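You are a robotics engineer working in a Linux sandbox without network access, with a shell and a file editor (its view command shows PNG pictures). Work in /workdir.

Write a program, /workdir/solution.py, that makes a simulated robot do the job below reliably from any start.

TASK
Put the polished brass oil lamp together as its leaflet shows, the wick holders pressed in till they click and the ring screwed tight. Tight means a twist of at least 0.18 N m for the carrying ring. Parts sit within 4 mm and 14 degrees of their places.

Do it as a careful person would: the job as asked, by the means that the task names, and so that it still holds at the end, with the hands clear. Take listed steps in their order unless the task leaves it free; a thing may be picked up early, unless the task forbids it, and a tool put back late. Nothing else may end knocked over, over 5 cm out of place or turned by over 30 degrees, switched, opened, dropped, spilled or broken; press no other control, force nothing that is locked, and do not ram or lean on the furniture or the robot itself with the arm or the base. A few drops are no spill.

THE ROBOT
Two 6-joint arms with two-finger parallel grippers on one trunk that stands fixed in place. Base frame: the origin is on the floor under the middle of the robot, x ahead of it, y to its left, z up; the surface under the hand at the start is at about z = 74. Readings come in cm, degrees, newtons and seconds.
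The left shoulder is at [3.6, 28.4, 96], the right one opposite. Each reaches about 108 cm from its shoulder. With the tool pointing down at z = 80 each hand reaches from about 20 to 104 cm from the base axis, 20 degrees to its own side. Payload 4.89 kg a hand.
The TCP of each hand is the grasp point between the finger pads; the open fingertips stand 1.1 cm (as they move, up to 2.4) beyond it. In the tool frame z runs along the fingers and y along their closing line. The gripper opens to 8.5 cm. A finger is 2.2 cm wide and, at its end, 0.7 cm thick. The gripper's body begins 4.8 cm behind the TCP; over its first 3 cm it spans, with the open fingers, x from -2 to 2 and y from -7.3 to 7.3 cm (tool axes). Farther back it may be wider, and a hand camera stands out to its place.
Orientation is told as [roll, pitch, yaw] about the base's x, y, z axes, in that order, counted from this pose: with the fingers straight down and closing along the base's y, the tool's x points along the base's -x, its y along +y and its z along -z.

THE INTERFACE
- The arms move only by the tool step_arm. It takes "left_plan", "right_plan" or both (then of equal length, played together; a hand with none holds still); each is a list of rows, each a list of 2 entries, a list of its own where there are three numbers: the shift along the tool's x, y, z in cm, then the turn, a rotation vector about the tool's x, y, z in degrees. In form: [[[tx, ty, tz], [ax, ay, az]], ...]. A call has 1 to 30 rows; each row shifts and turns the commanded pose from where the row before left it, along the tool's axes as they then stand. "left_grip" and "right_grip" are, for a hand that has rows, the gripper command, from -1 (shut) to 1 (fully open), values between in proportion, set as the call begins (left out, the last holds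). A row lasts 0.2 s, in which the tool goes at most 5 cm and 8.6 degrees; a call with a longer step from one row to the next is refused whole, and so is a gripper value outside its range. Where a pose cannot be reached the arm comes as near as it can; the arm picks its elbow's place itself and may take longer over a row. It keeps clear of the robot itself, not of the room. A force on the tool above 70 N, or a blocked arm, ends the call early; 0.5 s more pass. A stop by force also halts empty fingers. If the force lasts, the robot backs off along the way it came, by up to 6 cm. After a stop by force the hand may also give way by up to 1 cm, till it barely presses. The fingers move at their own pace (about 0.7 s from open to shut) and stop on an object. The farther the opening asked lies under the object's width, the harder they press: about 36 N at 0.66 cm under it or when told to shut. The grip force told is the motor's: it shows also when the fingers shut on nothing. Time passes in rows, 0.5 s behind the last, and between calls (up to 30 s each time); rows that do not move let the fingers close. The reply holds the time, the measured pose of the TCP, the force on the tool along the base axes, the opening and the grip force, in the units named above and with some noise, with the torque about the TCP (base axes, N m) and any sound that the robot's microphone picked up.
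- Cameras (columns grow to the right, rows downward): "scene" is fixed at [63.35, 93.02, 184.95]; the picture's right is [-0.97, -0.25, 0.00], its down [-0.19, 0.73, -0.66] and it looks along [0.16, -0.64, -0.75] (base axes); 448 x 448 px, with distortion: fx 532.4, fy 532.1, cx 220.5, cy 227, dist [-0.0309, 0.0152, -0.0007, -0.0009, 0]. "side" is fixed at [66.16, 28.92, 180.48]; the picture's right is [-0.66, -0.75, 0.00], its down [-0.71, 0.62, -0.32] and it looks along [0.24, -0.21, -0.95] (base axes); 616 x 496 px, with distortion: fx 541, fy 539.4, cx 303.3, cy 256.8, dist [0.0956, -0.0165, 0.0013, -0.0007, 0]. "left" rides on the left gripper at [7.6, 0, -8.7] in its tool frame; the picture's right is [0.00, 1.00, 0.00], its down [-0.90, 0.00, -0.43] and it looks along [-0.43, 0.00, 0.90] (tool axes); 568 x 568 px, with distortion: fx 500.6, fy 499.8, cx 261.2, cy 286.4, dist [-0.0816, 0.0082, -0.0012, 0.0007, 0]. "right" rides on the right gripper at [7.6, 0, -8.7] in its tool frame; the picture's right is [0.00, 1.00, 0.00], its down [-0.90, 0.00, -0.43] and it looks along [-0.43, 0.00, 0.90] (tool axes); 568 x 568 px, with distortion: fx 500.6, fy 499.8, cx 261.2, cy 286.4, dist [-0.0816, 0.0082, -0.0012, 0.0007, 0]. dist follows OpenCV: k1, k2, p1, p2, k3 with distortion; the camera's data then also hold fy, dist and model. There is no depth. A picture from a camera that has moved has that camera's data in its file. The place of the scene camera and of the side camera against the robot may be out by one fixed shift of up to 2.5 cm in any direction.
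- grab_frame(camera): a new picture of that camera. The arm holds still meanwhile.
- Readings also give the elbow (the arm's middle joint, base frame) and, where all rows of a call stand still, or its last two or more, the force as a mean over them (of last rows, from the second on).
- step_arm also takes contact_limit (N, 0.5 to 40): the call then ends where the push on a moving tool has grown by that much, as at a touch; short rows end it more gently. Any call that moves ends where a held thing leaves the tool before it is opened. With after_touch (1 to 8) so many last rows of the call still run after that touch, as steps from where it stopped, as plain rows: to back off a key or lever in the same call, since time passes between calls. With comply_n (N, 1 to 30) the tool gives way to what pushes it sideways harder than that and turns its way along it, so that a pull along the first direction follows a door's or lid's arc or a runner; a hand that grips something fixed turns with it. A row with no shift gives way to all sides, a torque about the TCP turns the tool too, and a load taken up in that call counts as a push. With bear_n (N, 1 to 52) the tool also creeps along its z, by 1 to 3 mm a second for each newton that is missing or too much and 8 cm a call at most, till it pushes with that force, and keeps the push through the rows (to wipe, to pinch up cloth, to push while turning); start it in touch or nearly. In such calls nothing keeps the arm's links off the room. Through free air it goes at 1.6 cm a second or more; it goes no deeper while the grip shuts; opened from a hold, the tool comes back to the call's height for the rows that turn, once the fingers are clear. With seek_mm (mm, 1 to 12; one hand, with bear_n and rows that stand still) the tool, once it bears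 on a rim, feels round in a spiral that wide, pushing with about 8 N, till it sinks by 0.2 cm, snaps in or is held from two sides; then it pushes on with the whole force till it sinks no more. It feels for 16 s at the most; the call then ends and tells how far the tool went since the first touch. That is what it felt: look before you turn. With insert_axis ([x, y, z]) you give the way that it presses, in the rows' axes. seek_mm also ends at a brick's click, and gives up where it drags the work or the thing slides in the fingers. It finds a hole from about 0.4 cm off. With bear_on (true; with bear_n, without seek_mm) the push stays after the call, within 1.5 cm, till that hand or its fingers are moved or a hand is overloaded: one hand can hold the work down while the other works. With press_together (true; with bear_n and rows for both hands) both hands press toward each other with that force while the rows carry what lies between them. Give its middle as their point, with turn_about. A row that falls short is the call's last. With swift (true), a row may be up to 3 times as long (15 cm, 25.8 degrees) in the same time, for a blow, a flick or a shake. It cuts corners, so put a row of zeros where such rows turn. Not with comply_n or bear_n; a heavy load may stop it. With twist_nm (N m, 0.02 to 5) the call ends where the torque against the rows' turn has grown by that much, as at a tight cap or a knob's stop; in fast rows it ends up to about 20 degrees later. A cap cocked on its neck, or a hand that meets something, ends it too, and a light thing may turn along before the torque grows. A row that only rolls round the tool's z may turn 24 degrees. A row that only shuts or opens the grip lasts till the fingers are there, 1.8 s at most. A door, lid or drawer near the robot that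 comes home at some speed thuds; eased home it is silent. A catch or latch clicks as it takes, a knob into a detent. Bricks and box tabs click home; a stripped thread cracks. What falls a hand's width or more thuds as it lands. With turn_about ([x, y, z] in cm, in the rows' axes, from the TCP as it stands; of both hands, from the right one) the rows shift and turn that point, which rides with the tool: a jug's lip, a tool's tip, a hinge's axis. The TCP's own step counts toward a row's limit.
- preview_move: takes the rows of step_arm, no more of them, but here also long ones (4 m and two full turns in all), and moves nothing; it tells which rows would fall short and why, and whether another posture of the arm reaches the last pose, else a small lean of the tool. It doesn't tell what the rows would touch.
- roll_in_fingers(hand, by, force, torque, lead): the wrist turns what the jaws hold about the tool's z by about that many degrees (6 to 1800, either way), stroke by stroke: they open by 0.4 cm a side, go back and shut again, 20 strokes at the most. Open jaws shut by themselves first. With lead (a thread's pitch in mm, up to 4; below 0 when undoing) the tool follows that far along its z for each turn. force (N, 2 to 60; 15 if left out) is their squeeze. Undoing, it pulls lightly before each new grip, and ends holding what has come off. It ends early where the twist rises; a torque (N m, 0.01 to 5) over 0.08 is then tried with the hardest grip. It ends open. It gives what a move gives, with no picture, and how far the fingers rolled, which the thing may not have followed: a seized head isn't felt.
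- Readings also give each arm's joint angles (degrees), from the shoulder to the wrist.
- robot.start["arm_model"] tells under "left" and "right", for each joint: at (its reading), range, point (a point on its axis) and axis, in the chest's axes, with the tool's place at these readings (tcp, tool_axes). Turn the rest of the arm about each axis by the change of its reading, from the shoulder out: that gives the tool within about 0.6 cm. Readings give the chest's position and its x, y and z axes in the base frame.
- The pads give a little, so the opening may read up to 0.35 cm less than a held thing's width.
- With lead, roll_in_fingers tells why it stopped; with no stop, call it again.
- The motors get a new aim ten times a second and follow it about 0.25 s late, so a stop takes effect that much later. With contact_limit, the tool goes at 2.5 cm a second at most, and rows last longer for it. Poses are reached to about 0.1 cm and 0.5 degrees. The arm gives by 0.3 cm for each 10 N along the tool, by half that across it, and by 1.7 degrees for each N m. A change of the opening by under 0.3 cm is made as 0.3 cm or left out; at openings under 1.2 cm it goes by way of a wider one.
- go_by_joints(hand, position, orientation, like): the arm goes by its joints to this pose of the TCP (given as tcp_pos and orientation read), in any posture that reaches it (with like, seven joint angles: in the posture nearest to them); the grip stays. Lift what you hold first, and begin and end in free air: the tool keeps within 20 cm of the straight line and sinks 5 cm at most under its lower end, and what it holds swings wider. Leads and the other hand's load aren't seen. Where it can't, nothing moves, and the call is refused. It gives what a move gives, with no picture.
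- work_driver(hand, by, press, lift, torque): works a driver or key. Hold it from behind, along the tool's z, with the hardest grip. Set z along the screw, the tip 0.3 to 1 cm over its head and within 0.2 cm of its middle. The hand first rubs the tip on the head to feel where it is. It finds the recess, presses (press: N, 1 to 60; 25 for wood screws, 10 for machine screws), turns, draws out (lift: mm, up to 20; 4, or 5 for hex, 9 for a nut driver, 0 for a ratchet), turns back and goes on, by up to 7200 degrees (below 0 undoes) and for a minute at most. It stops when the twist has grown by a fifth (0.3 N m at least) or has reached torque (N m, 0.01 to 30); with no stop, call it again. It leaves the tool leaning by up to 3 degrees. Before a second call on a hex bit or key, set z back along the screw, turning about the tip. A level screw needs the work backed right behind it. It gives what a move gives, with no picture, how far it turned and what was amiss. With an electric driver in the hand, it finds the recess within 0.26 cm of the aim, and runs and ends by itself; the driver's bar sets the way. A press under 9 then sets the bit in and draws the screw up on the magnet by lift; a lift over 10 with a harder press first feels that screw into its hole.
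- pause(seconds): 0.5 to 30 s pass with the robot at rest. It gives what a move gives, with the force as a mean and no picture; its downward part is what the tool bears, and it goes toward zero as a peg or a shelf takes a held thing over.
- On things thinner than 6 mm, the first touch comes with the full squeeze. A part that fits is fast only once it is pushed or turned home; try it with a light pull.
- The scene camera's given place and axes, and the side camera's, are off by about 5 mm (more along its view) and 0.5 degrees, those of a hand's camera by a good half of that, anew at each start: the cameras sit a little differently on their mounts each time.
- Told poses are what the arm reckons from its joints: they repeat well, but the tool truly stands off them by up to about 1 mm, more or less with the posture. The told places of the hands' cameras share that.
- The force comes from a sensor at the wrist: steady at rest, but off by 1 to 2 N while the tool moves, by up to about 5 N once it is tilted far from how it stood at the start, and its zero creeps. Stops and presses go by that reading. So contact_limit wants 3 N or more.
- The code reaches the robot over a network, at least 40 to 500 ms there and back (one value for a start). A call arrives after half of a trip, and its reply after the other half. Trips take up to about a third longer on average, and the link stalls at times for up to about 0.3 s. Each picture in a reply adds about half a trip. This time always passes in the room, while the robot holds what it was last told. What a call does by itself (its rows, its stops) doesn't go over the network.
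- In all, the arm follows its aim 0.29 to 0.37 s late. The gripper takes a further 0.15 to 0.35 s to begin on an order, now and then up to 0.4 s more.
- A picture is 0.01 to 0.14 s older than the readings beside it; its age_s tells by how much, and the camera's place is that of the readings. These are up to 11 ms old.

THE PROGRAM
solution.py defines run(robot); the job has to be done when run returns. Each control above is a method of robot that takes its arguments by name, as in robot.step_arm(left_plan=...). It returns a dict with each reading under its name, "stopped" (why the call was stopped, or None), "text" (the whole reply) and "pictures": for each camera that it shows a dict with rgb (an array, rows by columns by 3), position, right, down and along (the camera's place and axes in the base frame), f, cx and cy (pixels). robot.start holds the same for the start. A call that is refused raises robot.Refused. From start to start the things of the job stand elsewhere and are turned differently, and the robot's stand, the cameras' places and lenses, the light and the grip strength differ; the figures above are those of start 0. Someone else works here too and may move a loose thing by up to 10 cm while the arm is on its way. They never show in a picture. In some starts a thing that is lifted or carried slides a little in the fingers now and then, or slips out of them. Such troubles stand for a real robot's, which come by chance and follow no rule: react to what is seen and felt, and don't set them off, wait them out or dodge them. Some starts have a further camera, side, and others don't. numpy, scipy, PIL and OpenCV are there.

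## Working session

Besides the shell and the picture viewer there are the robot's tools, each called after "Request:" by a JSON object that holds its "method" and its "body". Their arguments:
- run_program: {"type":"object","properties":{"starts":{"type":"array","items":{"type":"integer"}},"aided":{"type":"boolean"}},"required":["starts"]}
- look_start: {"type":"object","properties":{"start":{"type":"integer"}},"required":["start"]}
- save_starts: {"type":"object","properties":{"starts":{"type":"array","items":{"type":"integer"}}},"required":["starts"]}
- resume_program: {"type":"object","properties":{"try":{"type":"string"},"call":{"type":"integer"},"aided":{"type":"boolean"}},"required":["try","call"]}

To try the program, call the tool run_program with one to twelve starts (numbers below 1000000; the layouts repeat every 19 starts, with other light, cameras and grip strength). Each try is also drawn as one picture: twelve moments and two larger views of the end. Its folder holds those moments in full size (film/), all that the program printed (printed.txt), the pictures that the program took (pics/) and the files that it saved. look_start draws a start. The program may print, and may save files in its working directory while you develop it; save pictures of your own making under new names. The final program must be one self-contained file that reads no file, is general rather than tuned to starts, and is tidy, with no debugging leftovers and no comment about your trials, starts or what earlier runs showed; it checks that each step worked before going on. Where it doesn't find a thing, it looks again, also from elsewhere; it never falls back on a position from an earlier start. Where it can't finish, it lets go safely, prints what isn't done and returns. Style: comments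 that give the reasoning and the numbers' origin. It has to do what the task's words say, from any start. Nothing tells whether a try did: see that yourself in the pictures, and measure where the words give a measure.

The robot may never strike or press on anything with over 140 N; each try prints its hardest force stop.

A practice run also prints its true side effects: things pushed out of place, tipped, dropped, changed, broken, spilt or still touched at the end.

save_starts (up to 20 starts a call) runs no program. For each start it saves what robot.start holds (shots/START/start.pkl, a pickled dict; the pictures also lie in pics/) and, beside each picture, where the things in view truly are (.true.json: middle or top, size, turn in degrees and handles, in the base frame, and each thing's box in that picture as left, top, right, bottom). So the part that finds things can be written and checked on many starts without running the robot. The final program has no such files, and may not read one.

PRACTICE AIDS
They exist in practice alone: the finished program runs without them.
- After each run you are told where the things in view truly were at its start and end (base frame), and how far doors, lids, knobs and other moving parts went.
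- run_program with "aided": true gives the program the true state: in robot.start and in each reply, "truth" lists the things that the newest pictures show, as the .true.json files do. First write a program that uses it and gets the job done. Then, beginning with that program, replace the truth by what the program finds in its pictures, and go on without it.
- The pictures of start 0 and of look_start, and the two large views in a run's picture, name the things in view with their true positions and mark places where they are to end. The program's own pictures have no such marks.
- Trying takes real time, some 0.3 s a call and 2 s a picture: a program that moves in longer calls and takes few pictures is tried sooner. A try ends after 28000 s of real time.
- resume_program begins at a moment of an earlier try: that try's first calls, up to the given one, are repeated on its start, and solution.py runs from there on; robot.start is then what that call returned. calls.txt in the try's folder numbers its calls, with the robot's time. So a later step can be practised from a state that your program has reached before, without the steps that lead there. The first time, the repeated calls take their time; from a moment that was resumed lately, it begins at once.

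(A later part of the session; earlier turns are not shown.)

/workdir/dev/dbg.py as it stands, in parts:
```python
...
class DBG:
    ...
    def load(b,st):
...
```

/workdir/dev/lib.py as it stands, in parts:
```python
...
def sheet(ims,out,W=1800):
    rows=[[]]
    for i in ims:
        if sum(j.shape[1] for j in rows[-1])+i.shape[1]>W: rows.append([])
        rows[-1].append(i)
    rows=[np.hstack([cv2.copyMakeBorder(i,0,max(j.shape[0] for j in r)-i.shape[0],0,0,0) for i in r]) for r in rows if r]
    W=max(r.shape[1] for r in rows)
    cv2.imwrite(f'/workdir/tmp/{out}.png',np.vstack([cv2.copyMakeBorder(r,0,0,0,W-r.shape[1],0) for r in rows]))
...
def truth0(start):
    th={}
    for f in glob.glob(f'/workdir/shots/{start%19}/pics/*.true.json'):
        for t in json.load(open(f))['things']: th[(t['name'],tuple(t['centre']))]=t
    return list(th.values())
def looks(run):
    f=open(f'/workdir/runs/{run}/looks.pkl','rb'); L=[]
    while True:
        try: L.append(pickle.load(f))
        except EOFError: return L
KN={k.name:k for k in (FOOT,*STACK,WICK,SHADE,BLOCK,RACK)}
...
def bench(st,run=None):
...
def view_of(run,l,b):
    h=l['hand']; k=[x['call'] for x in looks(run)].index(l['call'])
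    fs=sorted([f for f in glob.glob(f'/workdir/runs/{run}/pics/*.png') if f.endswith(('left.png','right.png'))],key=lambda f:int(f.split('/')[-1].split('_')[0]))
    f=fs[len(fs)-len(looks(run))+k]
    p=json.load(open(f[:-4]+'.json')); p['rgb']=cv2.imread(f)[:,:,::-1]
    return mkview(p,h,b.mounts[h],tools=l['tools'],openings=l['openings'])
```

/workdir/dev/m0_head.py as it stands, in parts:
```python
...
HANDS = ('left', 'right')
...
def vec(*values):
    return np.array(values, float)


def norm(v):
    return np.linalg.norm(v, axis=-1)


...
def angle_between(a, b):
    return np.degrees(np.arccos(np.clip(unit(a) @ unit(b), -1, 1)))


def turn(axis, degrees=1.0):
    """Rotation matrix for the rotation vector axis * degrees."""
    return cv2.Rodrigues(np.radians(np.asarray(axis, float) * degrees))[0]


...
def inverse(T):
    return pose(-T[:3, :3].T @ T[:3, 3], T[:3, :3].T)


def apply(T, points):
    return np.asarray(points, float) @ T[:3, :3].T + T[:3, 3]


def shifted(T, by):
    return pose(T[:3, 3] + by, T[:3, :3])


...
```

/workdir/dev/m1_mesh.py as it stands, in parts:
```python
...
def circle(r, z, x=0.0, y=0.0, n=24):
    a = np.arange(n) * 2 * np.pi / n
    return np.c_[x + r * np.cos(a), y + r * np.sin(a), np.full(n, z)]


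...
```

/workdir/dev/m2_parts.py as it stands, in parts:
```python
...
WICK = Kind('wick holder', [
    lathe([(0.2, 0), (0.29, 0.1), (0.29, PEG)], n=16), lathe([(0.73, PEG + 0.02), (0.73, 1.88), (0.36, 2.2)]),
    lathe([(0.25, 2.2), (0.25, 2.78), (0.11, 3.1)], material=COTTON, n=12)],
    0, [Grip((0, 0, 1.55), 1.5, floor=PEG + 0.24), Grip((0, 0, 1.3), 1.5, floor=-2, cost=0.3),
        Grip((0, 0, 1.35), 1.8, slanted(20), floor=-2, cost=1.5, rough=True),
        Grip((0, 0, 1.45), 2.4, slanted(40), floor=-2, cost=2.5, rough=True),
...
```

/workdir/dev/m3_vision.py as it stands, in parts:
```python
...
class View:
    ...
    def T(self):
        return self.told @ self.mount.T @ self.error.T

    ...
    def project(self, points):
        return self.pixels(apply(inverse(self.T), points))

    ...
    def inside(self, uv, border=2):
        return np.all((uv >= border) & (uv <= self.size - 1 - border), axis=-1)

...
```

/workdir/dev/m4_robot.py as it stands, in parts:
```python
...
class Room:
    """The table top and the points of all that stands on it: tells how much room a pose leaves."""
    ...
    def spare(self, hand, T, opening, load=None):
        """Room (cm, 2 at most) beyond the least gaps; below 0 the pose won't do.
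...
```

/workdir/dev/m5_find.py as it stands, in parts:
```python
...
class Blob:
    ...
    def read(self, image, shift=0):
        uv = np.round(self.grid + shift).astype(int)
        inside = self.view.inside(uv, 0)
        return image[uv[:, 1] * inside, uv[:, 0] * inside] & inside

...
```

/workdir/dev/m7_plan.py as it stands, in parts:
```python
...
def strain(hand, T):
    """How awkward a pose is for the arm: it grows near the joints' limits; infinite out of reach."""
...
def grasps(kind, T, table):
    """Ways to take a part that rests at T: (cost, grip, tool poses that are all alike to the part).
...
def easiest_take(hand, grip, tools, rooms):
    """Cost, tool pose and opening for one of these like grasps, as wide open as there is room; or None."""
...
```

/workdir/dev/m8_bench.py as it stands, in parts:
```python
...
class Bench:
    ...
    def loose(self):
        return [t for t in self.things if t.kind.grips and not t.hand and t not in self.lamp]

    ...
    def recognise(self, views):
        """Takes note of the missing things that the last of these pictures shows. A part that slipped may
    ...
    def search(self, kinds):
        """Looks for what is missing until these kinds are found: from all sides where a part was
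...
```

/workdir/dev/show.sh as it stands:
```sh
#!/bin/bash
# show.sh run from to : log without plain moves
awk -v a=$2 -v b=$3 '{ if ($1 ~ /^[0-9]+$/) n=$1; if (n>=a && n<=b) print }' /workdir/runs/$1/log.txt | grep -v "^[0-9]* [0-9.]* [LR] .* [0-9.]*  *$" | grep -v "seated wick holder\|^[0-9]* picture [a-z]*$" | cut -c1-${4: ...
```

```bash
cd /workdir/dev; echo 150; awk '{ if ($1 ~ /^[0-9]+$/) n=$1; if (n>=385 && n<=425) print }' ../runs/027_start150/log.txt | grep -v "seated wick" | cut -c1-230
```

```text
150
385 848.3 L 4  [75.78, 1.07, 90.84] h-14 l79 F [-1.25, -1.31, 4.41] [-0.14, -0.35, 0.23] 0.56  
#   eased [-0.02 -0.03  0.17] [ 0.75 -0.11  5.51]
386 850.0 L 1 {'grip': -0.44} [75.78, 1.07, 90.84] h-14 l79 F [-1.72, -1.28, -1.64] [-0.1, -0.24, 0.3] 2.4  
387 851.1 L 2  [75.78, 1.08, 93.05] h-14 l78 F [-1.2, -1.1, -2.5] [-0.14, -0.33, 0.21] 2.4  
388 picture left
#   == state wick holder at call 388
#   CARRY wick holder right grip 0 h0 l40 > h0 l40 3.4 [ 83.96 -40.78  74.73] [ 80.45 -14.    74.73]
389 859.8 R 1 {'grip': -0.13} [81.42, -16.11, 96.55] h105 l49 F [0.08, -0.79, 0.41] [-0.03, -0.02, -0.04] 3.68  
390 864.7 R 21  [83.1, -40.77, 81.71] h-0 l40 F [-0.2, 0.0, -0.5] [0.06, -0.04, 0.05] 3.68  
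391 picture right
#   seen wick holder [-0.03  0.13  0.  ] [ 1. 68.]
392 867.2 R 4 {'contact_limit': 6} [83.06, -40.69, 77.46] h0 l40 F [0.1, -0.1, -0.8] [0.08, -0.05, 0.08] 3.68  
393 868.7 R 4 {'contact_limit': 5} [83.06, -40.68, 76.76] h0 l40 F [0.0, -0.2, -0.5] [0.08, -0.03, 0.06] 3.68  
#   down None [-0.01 -0.03  0.07]
394 870.2 R 1 {'grip': -1.0} [83.06, -40.68, 76.77] h0 l40 F [0.05, -0.05, -0.44] [0.05, -0.04, 0.05] 1.47  
395 871.1 R 1  [83.06, -40.68, 76.77] h0 l40 F [0.09, -0.05, -0.3] [0.05, -0.03, 0.03] 1.47  
396 872.8 R 5  [83.02, -40.62, 81.67] h0 l40 F [-0.4, -0.2, -1.6] [0.09, -0.16, 0.06] 1.47  
397 picture right HELD wick holder [-0.01 -0.02 -0.07] tilt +0
#   swept 0 [-0.28 -0.01  0.  ] [-0.02 15.03 -0.01] 0.81 63 0.96 49
#   held 1.47 [-0.07 -0.17  0.19] [14.88  0.08  0.01] (0.9591836734693877, 49)
398 879.7 L 30  [74.26, 38.03, 104.02] h-5 l34 F [-0.4, -1.3, -1.4] [0.17, -0.14, 0.14] 2.4  
399 884.4 L 20  [47.88, 51.94, 106.29] h0 l0 F [0.7, 0.1, 0.2] [0.01, 0.09, 0.02] 2.4  
400 888.4 R 16  [80.34, -13.98, 80.2] h-0 l55 F [0.3, -0.3, -1.7] [0.11, -0.12, 0.1] 1.47  
401 890.6 R 7 {'contact_limit': 6} [80.44, -14.0, 77.54] h-0 l54 F [0.6, -1.5, -0.3] [0.18, 0.01, 0.18] 1.47 stopped in row 7 (right hand): TOUCH 
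402 891.5 R 1  [80.4, -13.99, 78.37] h-0 l54 F [-0.1, -0.5, -1.9] [0.12, -0.16, 0.08] 1.47  
403 picture right HELD wick holder [ 0.19 -0.14 -0.2 ] tilt +15
#   lined [-0.04 -0.02 -0.  ] [0.   0.08 0.08] [array([-0. ,  0.6,  0.3,  0.1, -0. ,  0. ])] [array([ 0.96, 46.  ])]
404 893.3 R 5  [80.44, -13.98, 77.58] h0 l54 F [1.3, -1.5, 3.3] [0.18, 0.28, 0.19] 1.47  
405 894.9 R 4  [80.0, -13.82, 77.02] h0 l51 F [-0.9, 0.4, -14.5] [0.1, -0.83, 0.08] 1.47 stopped in row 4 (right hand): the force on the tool passed its limit at 70 N (the readings are from after the stop); the commanded pose is n
# wick holder: stopped in row 4 (right hand): the force on the tool passed its limit at 70 N (the readings are from after the stop); the commanded pose is now the measured one
406 895.5 R 1 {'grip': -1.0} [80.06, -13.85, 77.14] h0 l52 F [-6.74, -4.37, 26.83] [0.07, -0.25, 0.01] 1.47 stopped in row 1 (right hand): the force on the tool passed its limit at 70 N (the readings are from after the stop); the 
407 896.4 R 1  [80.21, -13.88, 77.29] h0 l53 F [0.14, -0.98, 1.56] [0.2, 0.12, 0.16] 1.47  ['stops so far: 2, the hardest at 70 N']
408 897.7 R 3 {'contact_limit': 8} [80.18, -13.88, 78.68] h0 l53 F [0.3, -0.3, -1.9] [0.11, -0.13, 0.05] 1.47  ['stops so far: 2, the hardest at 70 N']
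409 902.0 R 17  [82.35, -40.77, 80.26] h0 l55 F [0.3, -0.8, -1.3] [0.13, -0.07, 0.15] 1.47  ['stops so far: 2, the hardest at 70 N']
410 904.0 R 7 {'contact_limit': 6} [82.33, -40.77, 77.16] h0 l54 F [0.5, -0.9, -1.0] [0.15, -0.02, 0.16] 1.47  ['stops so far: 2, the hardest at 70 N']
411 picture right HELD wick holder [ 0.26 -0.08 -0.1 ] tilt +15
#   lined [-0.02  0.04  0.02] [ 0.    0.14 -0.13] [array([ 0.1, -0.9,  0.2, -0.2, -0.1,  0. ])] [array([ 0.98, 42.  ])]
412 905.9 R 5  [82.33, -40.7, 77.24] h0 l54 F [0.0, -0.7, -0.5] [0.13, 0.0, 0.13] 1.47  ['stops so far: 2, the hardest at 70 N']
413 909.0 R 11 {'contact_limit': 6} [82.25, -40.7, 76.59] h-0 l55 F [0.7, -0.5, -0.3] [0.11, -0.06, 0.1] 1.47 stopped in row 11 (right hand): TOUCH ['stops so far: 2, the hardest at 70 N']
#   lowered [-0.06  0.02 -0.02] [0.7 0.2 0.2]
414 910.5 R 1 {'grip': -0.13} [82.25, -40.7, 76.61] h-0 l54 F [0.22, -0.34, -1.0] [0.11, -0.1, 0.09] 3.71  ['stops so far: 2, the hardest at 70 N']
415 911.5 R 2  [82.23, -40.68, 79.51] h-0 l54 F [0.3, -0.5, -2.0] [0.13, -0.18, 0.07] 3.71  ['stops so far: 2, the hardest at 70 N']
#   CARRY wick holder right grip 0 h0 l48 > h-30 l48 3.8 [ 83.96 -40.78  74.73] [ 80.66 -13.22  74.73]
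416 920.5 R 6  [82.83, -40.8, 81.69] h0 l48 F [0.1, -0.5, -1.0] [0.13, -0.08, 0.11] 3.71  ['stops so far: 2, the hardest at 70 N']
417 picture right
#   seen wick holder [-0.23 -0.1   0.  ] [ 1. 69.]
418 923.0 R 4 {'contact_limit': 6} [82.63, -40.84, 77.33] h0 l48 F [-0.1, -0.6, -1.0] [0.14, -0.09, 0.12] 3.71  ['stops so far: 2, the hardest at 70 N']
419 924.5 R 4 {'contact_limit': 5} [82.63, -40.92, 76.48] h0 l48 F [-0.1, -0.7, -0.9] [0.14, -0.08, 0.1] 3.71  ['stops so far: 2, the hardest at 70 N']
#   down None [ 0.02 -0.04 -0.07]
420 926.0 R 1 {'grip': -1.0} [82.62, -40.92, 76.47] h0 l48 F [-0.03, -0.95, -0.49] [0.17, -0.01, 0.15] 1.47  ['stops so far: 2, the hardest at 70 N']
421 926.9 R 1  [82.62, -40.92, 76.47] h0 l48 F [-0.03, -1.01, -0.51] [0.15, -0.06, 0.14] 1.47  ['stops so far: 2, the hardest at 70 N']
422 928.7 R 5  [82.58, -40.93, 81.48] h0 l48 F [0.4, -0.7, -1.5] [0.13, -0.1, 0.1] 1.47  ['stops so far: 2, the hardest at 70 N']
423 picture right HELD wick holder [-0.11 -0.02 -0.06] tilt +0
#   held 1.47 [-0.07  0.02  0.04] [0.83 0.04 0.  ] (1.0, 54)
424 933.6 R 20  [81.16, -13.38, 80.08] h-30 l49 F [-0.6, -0.7, -1.4] [0.1, -0.14, 0.19] 1.47  ['stops so far: 2, the hardest at 70 N']
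425 935.7 R 7 {'contact_limit': 6} [81.05, -13.44, 77.04] h-30 l49 F [0.1, -0.8, -1.1] [0.12, -0.06, 0.15] 1.47  ['stops so far: 2, the hardest at 70 N']
```

```bash
cd /workdir/dev; cat > t_stat.py <<'E'
import glob,re,numpy as np
np.set_printoptions(precision=1,suppress=True,linewidth=200)
for f in sorted(glob.glob('/workdir/runs/0[12]*/log.txt')):
    L=open(f).read().splitlines()
    for i,l in enumerate(L):
        if 'held thing left' in l and not l.startswith('#'):
            p=np.array(eval(re.search(r'\[[-\d.]+, [-\d.]+, [-\d.]+\]',l).group()))
            c=[x for x in L[:i] if 'CARRY' in x]
            if not c: continue
            name=re.search(r'CARRY (.*?) (left|right)',c[-1]).group(1)
            land=None
            for x in L[i:i+80]:
                m=re.search(r'(?:UNKNOWN %s|OFF %s \[[^\]]*\] tilt \S+ true) (\[[^\]]*\]) t(\d+)'%(name,name),x)
                if m: land=(np.array(eval(m.group(1))),m.group(2)); break
            print(f.split('/')[-2],name.ljust(14),p,'h',round(p[2]-74),land and (land[0],'t'+land[1],'d %.0f'%np.linalg.norm((land[0]-p)[:2])))
E
python3 t_stat.py | sed 's/array//' | sort -k3,4 -s | awk '!s[$2 $3 $4 $5 $6 $7]++' | cut -c1-130
```

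```text
019_start118 baluster       [67.4 51.1 99.3] h 25 (([66.9, 50.5, 76.3]), 't0', 'd 1')
011_start3 baluster       [74.1 33.6 82.1] h 8 (([73.1, 38.3, 75.7]), 't98', 'd 5')
021_start132 baluster       [76.4 21.8 82.1] h 8 (([76.5, 16.1, 75.7]), 't98', 'd 6')
021_start132 shade bracket  [ 86.5  28.9 102.2] h 28 (([88.5, 37.5, 74.7]), 't0', 'd 9')
019_start127 shade bracket  [100.9  55.4  81.8] h 8 (([101.1,  54.9,  74.7]), 't0', 'd 1')
015_start106 shade bracket  [101.   50.6  81.8] h 8 (([101.5,  51.3,  74.7]), 't0', 'd 1')
025_start145 shade bracket  [75.9 30.8 99.2] h 25 (([74. , 32.9, 74.7]), 't0', 'd 3')
021_start134 shade bracket  [80.4 22.7 98. ] h 24 (([79.8, 23.2, 74.7]), 't0', 'd 1')
020_start116 shade bracket  [80.6 49.  98.8] h 25 (([80.8, 48.8, 74.7]), 't0', 'd 0')
019_start116 shade bracket  [82.5 37.4 99.7] h 26 (([81.2, 42.8, 74.7]), 't0', 'd 6')
021_start132 shade bracket  [87.7 37.6 81.5] h 8 (([88.7, 38.5, 74.7]), 't0', 'd 1')
021_start132 shade bracket  [89.9 27.9 94.2] h 20 (([90. , 30.8, 74.7]), 't0', 'd 3')
020_start120 shade bracket  [91.2 37.1 99.2] h 25 (([92.8, 39.8, 74.7]), 't0', 'd 3')
019_start125 shade bracket  [97.4 45.5 81.8] h 8 (([98. , 45.9, 74.7]), 't0', 'd 1')
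015_start101 oil font       [ 71.7 -40.8  82. ] h 8 None
020_start127 oil font       [65.4 13.9 81.6] h 8 (([65.8, 13.7, 75.8]), 't0', 'd 0')
013_start3 wick holder    [ 82.3 -15.6  81.8] h 8 (([ 82.1, -15.5,  74.8]), 't90', 'd 0')
015_start105 wick holder    [ 67.4 -18.2 104.5] h 31 (([ 72.7, -13.5,  76.2]), 't90', 'd 7')
019_start112 wick holder    [ 60.7 -22.8  80.8] h 7 (([ 61.1, -21.9,  74.8]), 't90', 'd 1')
019_start112 wick holder    [ 83.8 -12.5 101.4] h 27 (([ 87.3, -19.6,  74.8]), 't90', 'd 8')
020_start120 wick holder    [ 62.9 -16.1  94.4] h 20 (([59.5, -9.9, 74.8]), 't90', 'd 7')
021_start134 wick holder    [ 91.1 -18.9  81.8] h 8 (([ 91. , -19.1,  74.8]), 't90', 'd 0')
024_start16 wick holder    [ 60.3 -19.8  81.8] h 8 (([ 59.9, -19.8,  74.8]), 't90', 'd 0')
025_start143 wick holder    [ 82.   -7.9 108.5] h 34 (([103.6,  -6.7,  74.8]), 't90', 'd 22')
025_start149 wick holder    [ 60.3 -20.   97.3] h 23 (([ 60.5, -16.7,  74.8]), 't90', 'd 3')
025_start149 wick holder    [ 73.1 -25.8  80.9] h 7 (([ 73.3, -25.9,  74.8]), 't90', 'd 0')
027_start157 wick holder    [61.1 -7.  94.6] h 21 (([15.9,  8.9,  5.3]), 't90', 'd 48')
020_start121 wick holder    [67.2  5.3 95. ] h 21 (([63.6, 10.3, 74.8]), 't90', 'd 6')
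026_start140 wick holder    [81.4 -9.  98.8] h 25 (([ 82.6, -11.1,  74.8]), 't90', 'd 2')
024_start16 wick holder    [85.1 -6.9 81.7] h 8 (([86.4, -6.8, 74.8]), 't90', 'd 1')
016_start103 wick holder    [98.5  6.3 92.8] h 19 (([96.2,  8.5, 74.8]), 't90', 'd 3')
015_start106 font lid       [ 81.   21.3 101.3] h 27 (([82.1, 25.4, 76.1]), 't0', 'd 4')
025_start138 font lid       [64.  18.4 83.2] h 9 (([64.2, 18.3, 76.1]), 't0', 'd 0')
025_start140 font lid       [69.4 38.7 83.2] h 9 (([69.3, 38.9, 76.1]), 't0', 'd 0')
016_start105 font lid       [73.9 40.4 83.1] h 9 (([74.1, 40.1, 76.1]), 't0', 'd 0')
021_start124 font lid       [73.9 40.3 82.8] h 9 (([73.9, 40.3, 76.1]), 't0', 'd 0')
016_start105 font lid       [74.1 40.2 83.1] h 9 (([74.1, 40.1, 76.1]), 't0', 'd 0')
026_start140 font lid       [82.1 21.5 95.8] h 22 (([71.9, 11.5, 75.8]), 't111', 'd 14')
025_start140 font lid       [82.2 21.9 95.7] h 22 (([72. , 12.8, 75.8]), 't111', 'd 14')
021_start137 font lid       [84.5 49.4 87.1] h 13 (([85.3, 54.2, 76.1]), 't0', 'd 5')
019_start112 drip pan       [ 84.2  41.4 100. ] h 26 (([84.6, 44.3, 74.9]), 't0', 'd 3')
021_start136 carrying ring  [ 69.7 -20.8  78.4] h 4 (([ 61.3, -22.5,  74.9]), 't103', 'd 9')
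021_start136 carrying ring  [ 69.8 -21.2  77.6] h 4 (([ 60.8, -18.6,  74.9]), 't103', 'd 9')
025_start143 carrying ring  [67.6 -4.1 81.7] h 8 (([67.4, -3.1, 74.9]), 't103', 'd 1')
019_start111 carrying ring  [67.9 24.  83.3] h 9 (([68. , 23.9, 76.7]), 't0', 'd 0')
020_start121 carrying ring  [67.9 26.  83.6] h 10 (([68. , 26.1, 76.7]), 't0', 'd 0')
016_start100 carrying ring  [69.7 24.  80.7] h 7 (([68.4, 24. , 74.9]), 't103', 'd 1')
011_start3 carrying ring  [69.8 24.  81.5] h 8 (([70.6, 25.2, 74.9]), 't103', 'd 1')
011_start3 carrying ring  [71.2 25.9 89.7] h 16 (([68.7, 25.1, 76.7]), 't0', 'd 3')
015_start107 carrying ring  [80.5  4.6 97.1] h 23 None
015_start107 carrying ring  [80.7  4.3 97.1] h 23 None
015_start107 carrying ring  [81.   5.  96.5] h 22 (([81. ,  5. , 94.9]), 't0', 'd 0')
012_start3 lamp shade     [ 84.2 -24.2  87.7] h 14 (([ 85. , -24.2,  78.6]), 't0', 'd 1')
019_start110 lamp shade     [86.   5.9 98.5] h 24 None
```

View /workdir/start0/pics/000_scene.png

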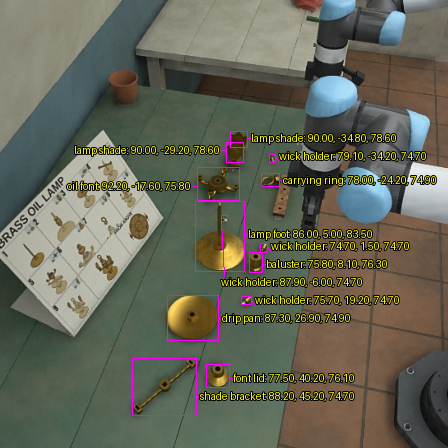

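```bash
cd /workdir/dev; ./show.sh 027_start151 300 470 200 | grep -v "press\|eased\|lined\|lowered\|down None\|TOUCH\|snap" | head -50; cat > t_161.py <<'E'
from lib import *
import time as _time
run='027_start161'; LL=looks(run)
l=[x for x in LL if x['call']==396][0]; b=bench(LL[-1],run)
b.recognise([view_of(run,x,b) for x in LL[-2:]])
w=[t for t in b.loose() if t.kind is WICK][0]; print(w.middle,w.T[:3,2]); print('leaflet',b.leaflet[b.leaflet[:,2]<b.table+.1][[0,-1]])
room=b.room([w]); rooms=(Room(room.table, apply(w.T, WICK.mesh.skin)), room)
ok=[];reach=0
for cost,grip,tools in grasps(WICK,w.T,b.table):
    for h in HANDS:
        if strain(h,tools[0])<np.inf:
            reach+=1
            t=easiest_take(h,grip,tools,rooms)
            print(WICK.grips.index(grip),h,np.round(tools[0][:3,2],2),round(cost,1),round(room.spare(h,tools[0],grip.width),2),round(room.spare(h,shifted(tools[0],5*Z),grip.width+1),2),t and round(t[0],1)) if reach%6==0 or t else 0
print(reach)
E
python3 t_161.py | grep -v seated | head -60
```

```text
#   == state wick holder at call 302
#   CARRY wick holder right grip 0 h105 l-12 > h43 l78 2.4 [ 64.86 -17.68  74.77] [89.93  0.82 87.04]
#   seen wick holder [-0.03  0.08  0.  ] [ 0.95 76.  ]
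# wick holder: the fingers missed it
314 picture right OFF wick holder [ 14.21 -11.36  -0.03] tilt +0 true [69.9, -20.4, 74.8] t90 y21.0
#   anyhow wick holder [ 69.89 -20.5   74.68] 83.6129993134321
#   CARRY wick holder right grip 0 h156 l-12 > h43 l78 3.5 [ 84.11 -31.76  74.77] [89.93  0.82 87.04]
319 picture right OFF wick holder [-0.01 -0.1  -0.12] tilt -6
#   seen wick holder [-0.09  0.09  0.  ] [ 0.95 78.  ]
325 picture right HELD wick holder [-0.12  0.06  0.06] tilt +0
#   held 1.48 [-0.06  0.02 -0.05] [0.54 0.1  0.  ] (0.8247422680412371, 97)
331 picture left HELD wick holder [ 0.02 -0.12  0.13] tilt +0
#   == state wick holder at call 352
#   CARRY wick holder right grip 0 h38 l16 > h0 l16 3.3 [76.07 -0.18 74.77] [66.45  2.   74.77]
#   seen wick holder [0.06 0.03 0.  ] [ 1. 73.]
362 picture right HELD wick holder [ 0.11 -0.04 -0.03] tilt +0
#   held 1.48 [0.08 0.04 0.  ] [-1.53 -0.06  0.  ] (0.7333333333333333, 45)
365 picture right HELD wick holder [0.08 0.02 0.09] tilt -1
#   CARRY wick holder left grip 0 h0 l-8 > h14 l82 2.0 [68.    2.   74.77] [81.95  8.88 86.96]
#   seen wick holder [-0.11 -0.1   0.  ] [ 0.99 84.  ]
380 picture left HELD wick holder [ 0.04 -0.07  0.07] tilt +0
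#   held 1.48 [ 0.11  0.04 -0.04] [ 0.41 -0.21 -0.  ] (0.8217821782178217, 101)
386 picture right HELD wick holder [-0.05  0.1   0.03] tilt +0
#   == state wick holder at call 410
# wick holder: no hand can get it to its place
412 picture right OFF wick holder [19.99 21.27 13.79] tilt -90 true [69.9, -20.4, 74.8] t90 y21.0
#   anyhow wick holder [ 69.87 -20.51  74.63] 90.17661567673561
#   CARRY wick holder right grip 4 h6 l-12 > h15 l-12 7.1 [ 69.87 -20.51  74.63] [68.78  0.66 74.77]
#   seen wick holder [0.17 0.11 0.  ] [ 0.99 84.  ]
423 picture right HELD wick holder [ 0.18 -0.05 -0.13] tilt +1
#   held 3.07 [ 0.01 -0.01  0.05] [ 0.01  0.09 -0.04] (0.8867924528301887, 106)
427 picture right HELD wick holder [ 0.16 -0.04 -0.09] tilt +1
#   CARRY wick holder right grip 0 h120 l-8 > h44 l82 2.2 [68.    2.   74.77] [81.87  1.04 87.02]
#   seen wick holder [-0.19  0.04  0.  ] [ 0.99 78.  ]
441 picture right HELD wick holder [0.03 0.02 0.05] tilt +0
#   held 1.48 [ 0.04  0.02 -0.01] [0.53 0.22 0.  ] (0.8541666666666666, 96)
447 picture left HELD wick holder [-0.03 -0.02  0.15] tilt -1
448 picture right HELD wick holder [-0.03 -0.12  0.15] tilt -1
#   == state wick holder at call 470
#   CARRY lamp shade right grip 0 h0 l24 > h-1 l24 1.0 [ 90.   -29.3   78.68] [86.   12.37 83.03]
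  detected wick holder [101.04 -30.08  74.74] [1.   0.95]
[101.04 -30.08  74.74] [0.99 0.16 0.  ]
leaflet [[ 94.41 -29.83  74.01]
 [ 93.59  17.16  74.01]]
0 right [ 0.27  0.04 -0.96] 0.8 -1.09 -0.2 None
0 right [ 0.4   0.07 -0.91] 0.9 -0.35 -0.2 None
1 right [ 0.21  0.03 -0.98] 1.0 -0.21 -0.2 None
1 right [ 0.27  0.04 -0.96] 1.1 -0.29 -0.2 None
1 right [ 0.34  0.05 -0.94] 1.1 -0.42 -0.2 None
0 right [ 0.27  0.04 -0.96] 1.2 -1.19 -0.2 None
0 right [ 0.85  0.14 -0.5 ] 1.2 -1.59 -0.2 None
0 right [ 0.46  0.08 -0.88] 1.3 -0.45 -0.2 None
0 right [ 0.63  0.1  -0.77] 1.3 -0.72 -0.2 None
0 right [ 0.78  0.13 -0.62] 1.4 -0.76 -0.2 None
1 right [ 0.21  0.03 -0.98] 1.5 -1.17 -0.2 None
0 right [ 0.89  0.14 -0.44] 1.5 -2.37 -0.2 None
1 right [ 0.89  0.14 -0.44] 1.5 -2.47 -0.2 None
1 right [ 0.63  0.1  -0.77] 1.6 -0.88 -0.2 None
1 right [ 0.82  0.13 -0.56] 1.7 -1.09 -0.2 None
2 right [ 0.14 -0.03 -0.99] 2.2 -1.25 -9.0 None
2 right [ 0.18  0.1  -0.98] 2.3 -0.88 -0.2 None
2 right [ 0.27 -0.05 -0.96] 2.3 -1.25 -0.2 None
2 right [ 0.3   0.17 -0.94] 2.3 -0.87 -0.2 None
2 right [ 0.4  -0.08 -0.91] 2.4 -1.01 -0.2 None
2 right [ 0.52 -0.1  -0.85] 2.5 -0.87 -0.2 None
2 right [ 0.63 -0.12 -0.77] 2.6 -0.92 -0.2 None
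2 right [ 0.14 -0.03 -0.99] 2.6 -0.33 -0.2 None
2 right [ 0.18  0.1  -0.98] 2.7 -1.01 -0.2 None
2 right [ 0.24  0.13 -0.96] 2.7 -1.03 -0.2 None
2 right [ 0.81 -0.16 -0.56] 2.7 -1.29 -0.2 None
2 right [ 0.76  0.42 -0.5 ] 2.7 -1.09 -0.2 None
2 right [ 0.78  0.44 -0.44] 2.7 -2.17 -0.2 None
2 right [ 0.46  0.26 -0.85] 2.8 -1.17 -0.2 None
2 right [ 0.56  0.31 -0.77] 2.8 -1.15 -0.2 None
2 right [ 0.65  0.36 -0.67] 2.9 -1.16 -0.2 None
2 right [ 0.2  -0.04 -0.98] 2.9 -0.46 -0.2 None
2 right [ 0.81 -0.16 -0.56] 2.9 -1.2 -0.2 None
2 right [ 0.88 -0.17 -0.44] 3.0 -2.37 -0.29 None
3 right [ 0.14  0.16 -0.98] 3.3 -1.12 -0.2 None
3 right [ 0.24 -0.14 -0.96] 3.3 -0.94 -0.2 None
3 right [ 0.22  0.26 -0.94] 3.3 -1.14 -0.2 None
3 right [ 0.35 -0.21 -0.91] 3.4 -1.1 -0.2 None
3 right [ 0.35  0.4  -0.85] 3.5 -1.19 -0.2 None
3 right [ 0.5  -0.3  -0.81] 3.6 -0.35 -0.2 None
3 right [ 0.45  0.53 -0.72] 3.6 -1.04 -0.2 None
3 right [ 0.49  0.56 -0.67] 3.6 -0.97 -0.2 None
3 right [ 0.18 -0.11 -0.98] 3.7 -0.61 -9.0 None
3 right [ 0.18  0.21 -0.96] 3.7 -1.06 -0.2 None
3 right [ 0.71 -0.42 -0.56] 3.7 -0.77 -0.2 None
3 right [ 0.57  0.66 -0.5 ] 3.7 -0.64 -0.2 None
3 right [ 0.35 -0.21 -0.91] 3.7 -1.18 -0.2 None
3 right [ 0.31  0.36 -0.88] 3.8 -1.19 -0.2 None
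3 right [ 0.46 -0.27 -0.85] 3.8 -0.22 -0.2 None
3 right [ 0.42  0.49 -0.77] 3.8 -1.01 -0.2 None
3 right [ 0.6  -0.36 -0.72] 3.9 -0.42 -0.2 None
3 right [ 0.14  0.16 -0.98] 3.9 -1.12 -0.2 None
3 right [ 0.68 -0.4  -0.62] 3.9 -0.7 -0.2 None
3 right [ 0.57  0.66 -0.5 ] 4.0 -0.59 -0.2 None
3 right [ 0.77 -0.46 -0.44] 4.0 -2.08 -0.56 None
330
```

```bash
cd /workdir/dev; cat > t_161b.py <<'E'
from lib import *
run='027_start161'; LL=looks(run)
b=bench(LL[-1],run); ims=[]
for l in [x for x in LL if x['call'] in (385,394,396)]:
    v=view_of(run,l,b); im=np.ascontiguousarray(v.rgb[:,:,::-1].astype(np.uint8))
    loc=apply(inverse(v.T),b.leaflet); P=b.leaflet[(loc[:,2]>2)&(angle_between(loc,Z)<45)]
    for p in v.project(P): cv2.circle(im,(int(p[0]),int(p[1])),1,(255,0,255),-1)
    ims.append(np.ascontiguousarray(im[::-1,::-1]))
    tr=l['truth']; tr=tr['things'] if isinstance(tr,dict) else tr
    print([q for q in tr if 'leaflet' in q['name']])
sheet(ims,'a')
E
python3 t_161b.py
```

```text
[{'name': 'oil lamp leaflet', 'centre': [103.3, -6.0, 87.3], 'size': [42.0, 19.3, 26.5], 'yaw': -89.0, 'tilt': 0, 'foot_top_z': [74.0, 100.5]}]
[{'name': 'oil lamp leaflet', 'centre': [103.3, -6.0, 87.3], 'size': [42.0, 19.3, 26.5], 'yaw': -89.0, 'tilt': 0, 'foot_top_z': [74.0, 100.5]}]
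[{'name': 'oil lamp leaflet', 'centre': [103.3, -6.0, 87.3], 'size': [42.0, 19.3, 26.5], 'yaw': -89.0, 'tilt': 0, 'foot_top_z': [74.0, 100.5]}]
```

View /workdir/tmp/a.png

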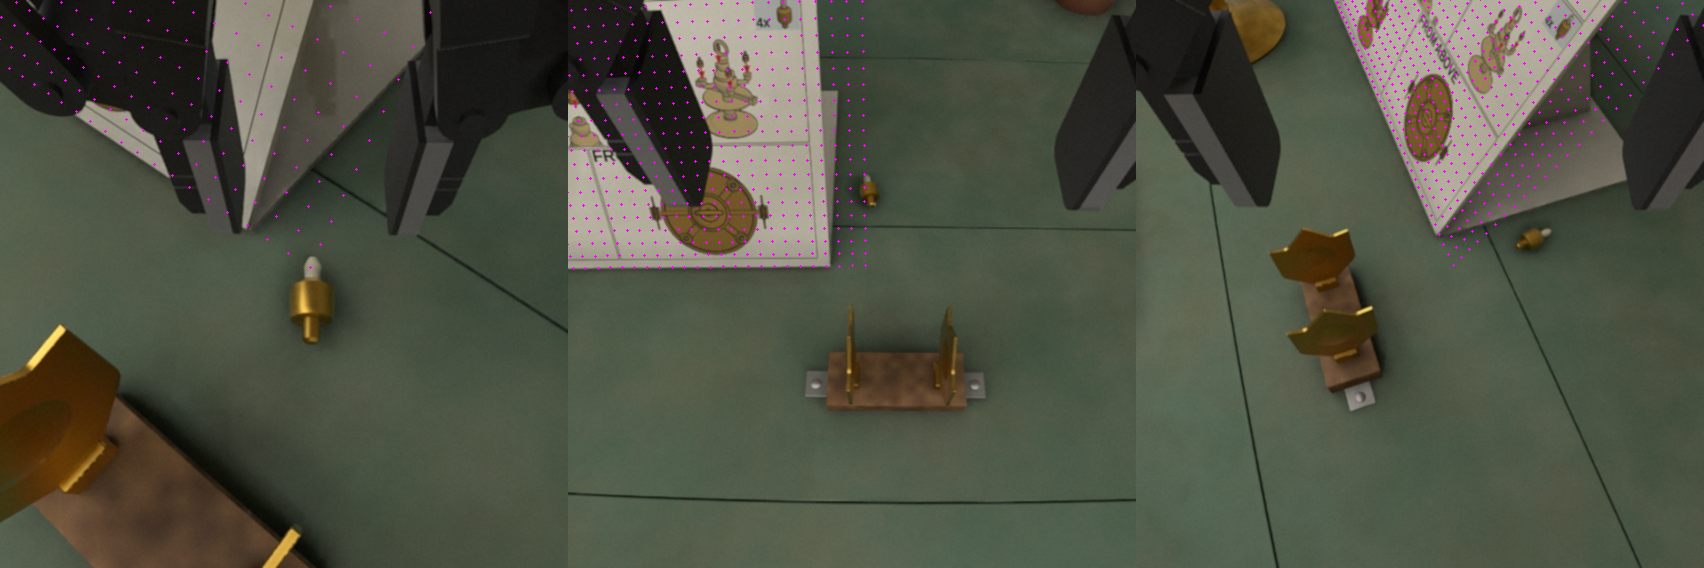

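```bash
cd /workdir/dev; cat > t_leaf.py <<'E'
from lib import *
for s in range(19):
    q=[t for t in truth0(s) if 'leaflet' in t['name']]; f=[t for t in truth0(s) if 'foot' in t['name']]
    print(s,q and (q[0]['centre'],q[0]['size'],q[0]['yaw']),f[0]['centre'], sorted({t['name'] for t in truth0(s)}-set(KN)-{'oil lamp leaflet'}))
E
python3 t_leaf.py; ls /workdir/runs | tr '\n' ' ' | cut -c1-1500; du -sh /workdir/runs; df -h /workdir | tail -1
```

```text
0 [] [86.0, 5.0, 83.5] []
1 [] [81.0, 5.0, 83.5] []
2 [] [81.0, 15.0, 83.5] []
3 [] [81.0, 10.0, 83.5] []
4 [] [81.0, 15.0, 83.5] []
5 [] [81.0, 10.0, 83.5] []
6 [] [81.0, 5.0, 83.5] []
7 [] [81.0, 10.0, 83.5] []
8 [] [81.0, 10.0, 83.5] []
9 [] [81.0, 5.0, 83.5] []
10 [] [86.0, 15.0, 83.5] []
11 [] [86.0, 5.0, 83.5] []
12 [] [81.0, 5.0, 83.5] []
002_start0 003_start0 004_start0 005_start0 006_start0 007_start0 007_start1 007_start10 007_start11 007_start2 007_start3 007_start4 007_start5 007_start6 007_start7 007_start8 007_start9 008_start1 009_start1 010_start1 011_start1 011_start2 011_start3 011_start4 012_start3 013_start3 014_start3 015_start100 015_start101 015_start102 015_start103 015_start104 015_start105 015_start106 015_start107 016_start100 016_start101 016_start103 016_start105 016_start107 016_start108 016_start109 016_start114 017_start108 018_start107 019_start110 019_start111 019_start112 019_start113 019_start115 019_start116 019_start117 019_start118 019_start121 019_start123 019_start125 019_start127 020_start110 020_start116 020_start117 020_start119 020_start120 020_start121 020_start122 020_start127 021_start124 021_start126 021_start128 021_start129 021_start130 021_start131 021_start132 021_start133 021_start134 021_start135 021_start136 021_start137 024_start136 024_start16 024_start204 024_start211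 024_start228 024_start234 024_start236 024_start238 025_start138 025_start139 025_start140 025_start141 025_start142 025_start143 025_start144 025_start145 025_start146 025_start147 025_start148 025_start149 026_start140 027_start150 027_start151 027_start152 027_start153 027_start154 027_start155 027_start156 027_start157 027_start158 027_start159 027_start160 027_start161 
4.1G	/workdir/runs
/dev/vda        252G  5.8G   76G   8% /Traceback (most recent call last):
  File "/workdir/dev/t_leaf.py", line 4, in <module>
    print(s,q and (q[0]['centre'],q[0]['size'],q[0]['yaw']),f[0]['centre'], sorted({t['name'] for t in truth0(s)}-set(KN)-{'oil lamp leaflet'}))
                                                            ~^^^
IndexError: list index out of range
```

```bash
cd /workdir/dev; cat > t_leaf.py <<'E'
from lib import *
seen={}
for d in sorted(glob.glob('/workdir/runs/02[157]_*')):
    run=d.split('/')[-1]; s=int(run.split('start')[1])
    LL=looks(run); T={}
    for l in LL[:18]:
        tr=l['truth'] or []; tr=tr['things'] if isinstance(tr,dict) else tr
        for q in tr: T.setdefault(q['name'],q)
    if s%19 in seen: continue
    seen[s%19]=1
    q=T.get('oil lamp leaflet'); 
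    st=pickle.load(open(sorted(glob.glob(d+'/state_*.pkl'))[0],'rb')); P=st['leaflet']
    R=turn(Z,q['yaw']); loc=(P[P[:,2]<P[:,2].min()+.1]-q['centre'])@R
    print(s%19,run,q['centre'],q['size'],q['yaw'],'foot',T['lamp foot']['centre'][:2],'mine along',loc[:,0].min().round(1),loc[:,0].max().round(1),'front',loc[[0,-1],1].round(1),[(n,T[n]['centre'][:2]) for n in T if n not in KN and n!='oil lamp leaflet'])
E
python3 t_leaf.py | sort -n
```

```text
10 021_start124 [114.6, 7.9, 87.3] [42.0, 19.3, 26.5] -90.0 foot [86.0, 15.0] mine along -24.0 23.0 front [-9.5 -8.6] []
12 021_start126 [113.3, 6.6, 87.3] [42.0, 19.3, 26.5] -89.0 foot [81.0, 5.0] mine along -24.5 23.5 front [-9.2 -9.2] []Traceback (most recent call last):
  File "/workdir/dev/t_leaf.py", line 13, in <module>
    R=turn(Z,q['yaw']); loc=(P[P[:,2]<P[:,2].min()+.1]-q['centre'])@R
             ~^^^^^^^
TypeError: 'NoneType' object is not subscriptable
```

```bash
cd /workdir/dev; cat > t_leaf.py <<'E'
from lib import *
seen={}
for d in sorted(glob.glob('/workdir/runs/02[157]_*')):
    run=d.split('/')[-1]; s=int(run.split('start')[1])
    LL=looks(run); T={}
    for l in LL:
        tr=l['truth'] or []; tr=tr['things'] if isinstance(tr,dict) else tr
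        for q in tr: T.setdefault(q['name'],q)
    q=T.get('oil lamp leaflet'); 
    if not q or s%19 in seen: continue
    seen[s%19]=1
    st=pickle.load(open(sorted(glob.glob(d+'/state_*.pkl'))[0],'rb')); P=st['leaflet']
    if not len(P): print(s%19,run,q['centre'],'UNSEEN'); continue
    R=turn(Z,q['yaw']); loc=(P[P[:,2]<P[:,2].min()+.1]-q['centre'])@R
    print(s%19,run,q['centre'],q['size'],q['yaw'],'foot',T['lamp foot']['centre'][:2],'along',loc[:,0].min().round(1),loc[:,0].max().round(1),'front',loc[[0,-1],1].round(1),[(n,T[n]['centre'][:2]) for n in T if n not in KN and n!='oil lamp leaflet'])
E
python3 t_leaf.py | sort -n
```

```text
0 021_start133 [117.9, 16.3, 87.3] [42.0, 19.3, 26.5] -102.0 foot [86.0, 5.0] along -24.2 23.8 front [-9.1 -9.1] []
1 021_start134 [111.7, 11.9, 87.3] [42.0, 19.3, 26.5] -104.0 foot [81.0, 5.0] along -23.9 24.1 front [-9.3 -9.3] []
2 021_start135 [113.1, 5.4, 87.3] [42.0, 19.3, 26.5] -85.0 foot [81.0, 15.0] along -23.3 23.7 front [-8.8 -9.6] []
3 021_start136 [115.1, 8.7, 87.3] [42.0, 19.3, 26.5] -99.0 foot [81.0, 10.0] along -24.9 24.1 front [-9. -9.] []
4 021_start137 [112.7, 20.0, 87.3] [42.0, 19.3, 26.5] -95.0 foot [81.0, 15.0] along -24.1 23.9 front [-9.1 -9.1] []
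5 025_start138 [112.8, 13.3, 87.3] [42.0, 19.3, 26.5] -98.0 foot [81.0, 10.0] along -24.0 24.0 front [-9.2 -9.2] [('seedling pot', [130.0, -49.1])]
6 025_start139 [109.0, -4.6, 87.3] [42.0, 19.3, 26.5] -83.0 foot [81.0, 5.0] along -23.0 24.0 front [-9.3 -9.3] []
7 025_start140 [109.4, 9.4, 87.3] [42.0, 19.3, 26.5] -95.0 foot [81.0, 10.0] along -24.0 24.0 front [-9.3 -9.3] []
8 025_start141 [112.3, 10.8, 87.3] [42.0, 19.3, 26.5] -93.0 foot [81.0, 10.0] along -24.1 23.9 front [-9.2 -9.2] []
9 025_start142 [103.3, -6.0, 87.3] [42.0, 19.3, 26.5] -89.0 foot [81.0, 5.0] along -23.1 23.9 front [-9.4 -9.4] []
10 021_start124 [114.6, 7.9, 87.3] [42.0, 19.3, 26.5] -90.0 foot [86.0, 15.0] along -24.0 23.0 front [-9.5 -8.6] []
11 025_start144 [118.9, -0.2, 87.3] [42.0, 19.3, 26.5] -87.0 foot [86.0, 5.0] along -24.0 24.0 front [-9.1 -9.1] []
12 021_start126 [113.3, 6.6, 87.3] [42.0, 19.3, 26.5] -89.0 foot [81.0, 5.0] along -24.5 23.5 front [-9.2 -9.2] []
13 025_start146 [110.9, 17.1, 87.3] [42.0, 19.3, 26.5] -91.0 foot [81.0, 15.0] along -23.9 24.1 front [-8.8 -9.6] []
14 021_start128 [119.4, 3.2, 87.3] [42.0, 19.3, 26.5] -103.0 foot [86.0, 5.0] along -25.1 23.9 front [-8.9 -8.9] []
15 021_start129 [113.5, 30.7, 87.3] [42.0, 19.3, 26.5] -96.0 foot [81.0, 20.0] along -24.0 24.0 front [-9.2 -9.2] []
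16 021_start130 [110.0, 0.2, 87.3] [42.0, 19.3, 26.5] -93.0 foot [81.0, 10.0] along -23.5 23.5 front [-9.2 -9.2] []
17 021_start131 [103.9, 1.8, 87.3] [42.0, 19.3, 26.5] -92.0 foot [81.0, 5.0] along -23.8 23.2 front [-9.3 -9.3] []
18 021_start132 [115.6, -4.3, 87.3] [42.0, 19.3, 26.5] -93.0 foot [86.0, 5.0] along -24.3 23.7 front [-9.1 -9.1] []
```

```bash
cd /workdir/dev; cat > t_161b.py <<'E'
from lib import *
run='027_start161'; LL=looks(run)
b=bench(LL[-1],run); ims=[]
R=turn(Z,1); c=vec(103.3,-6,74)
for l in [x for x in LL if x['call'] in (385,394,396)]:
    v=view_of(run,l,b); im=np.ascontiguousarray(v.rgb[:,:,::-1].astype(np.uint8))
    for sl,col in ((52,(255,0,255)),(55,(0,0,255)),(58,(255,0,0))):
        up=np.arange(0,26.5,.5); P=c+np.c_[-9.5+up/np.tan(np.radians(sl)),0*up-21,up]@R.T
        loc=apply(inverse(v.T),P); P=P[(loc[:,2]>2)&(angle_between(loc,Z)<45)]
        for p in v.project(P): cv2.circle(im,(int(p[0]),int(p[1])),1,col,-1)
    ims.append(np.ascontiguousarray(im[::-1,::-1]))
sheet([cv2.resize(ims[2][:300,250:],None,fx=3,fy=3,interpolation=cv2.INTER_NEAREST)],'a')
E
python3 t_161b.py
```

```text
(no output)
```

View /workdir/tmp/a.png

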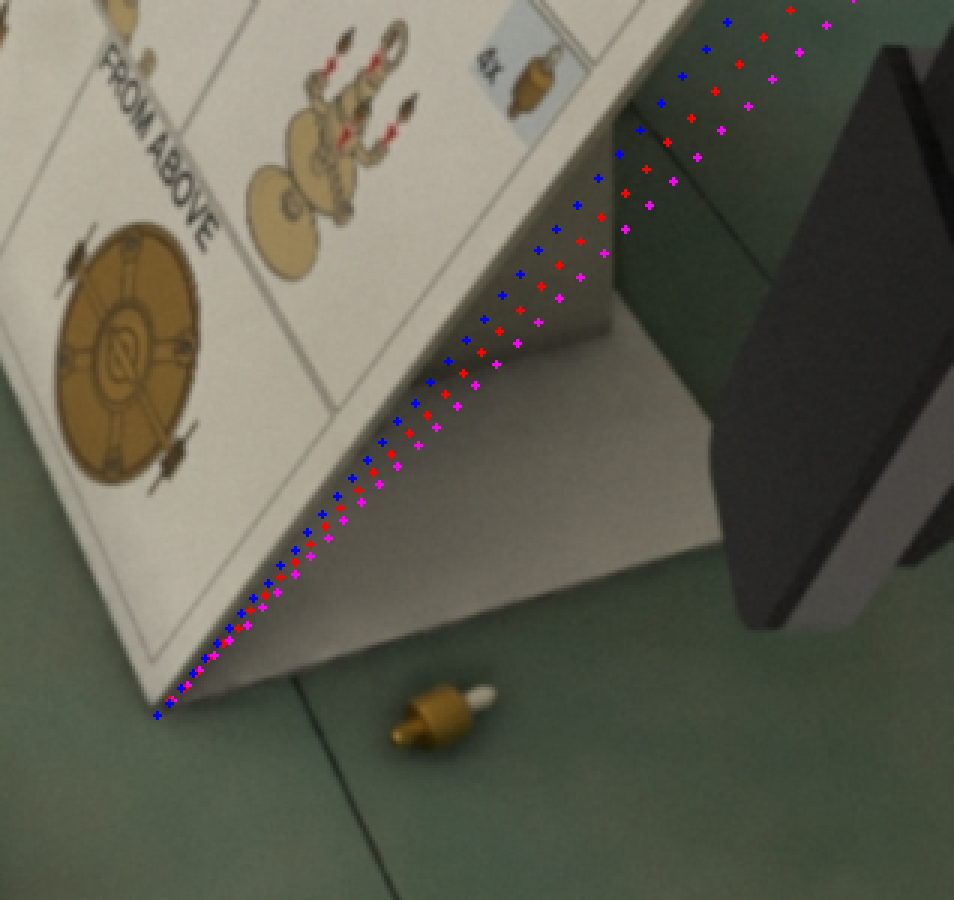

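```bash
cd /workdir/dev; cat > t_161b.py <<'E'
from lib import *
run='027_start161'; LL=looks(run)
b=bench(LL[-1],run); ims=[]
R=turn(Z,1); c=vec(103.3,-6,74)
out=[]
for l in LL:
    v=view_of(run,l,b); im=np.ascontiguousarray(v.rgb[:,:,::-1].astype(np.uint8)); n=0
    for sl,col in ((60,(255,0,255)),(63,(0,0,255))):
      for side in (-21,21):
        up=np.arange(0,26.6,1.0); P=c+np.c_[-9.5+up/np.tan(np.radians(sl)),0*up+side,up]@R.T
        loc=apply(inverse(v.T),P); P=P[(loc[:,2]>2)&(angle_between(loc,Z)<45)]
        if len(P):
            uv=v.project(P); n+=v.inside(uv).sum()
            for p in uv: cv2.circle(im,(int(round(p[0])),int(round(p[1]))),1,col,-1)
    out.append((n,l['call'],np.ascontiguousarray(im[::-1,::-1])))
out.sort(key=lambda o:-o[0]); print([(o[0],o[1]) for o in out[:12]])
sheet([o[2] for o in out[:3]],'a')
E
python3 t_161b.py
```

```text
[(np.int64(108), 269), (np.int64(84), 15), (np.int64(77), 61), (np.int64(63), 41), (np.int64(62), 47), (np.int64(54), 52), (np.int64(54), 58), (np.int64(54), 83), (np.int64(54), 95), (np.int64(54), 117), (np.int64(54), 140), (np.int64(54), 175)]
```

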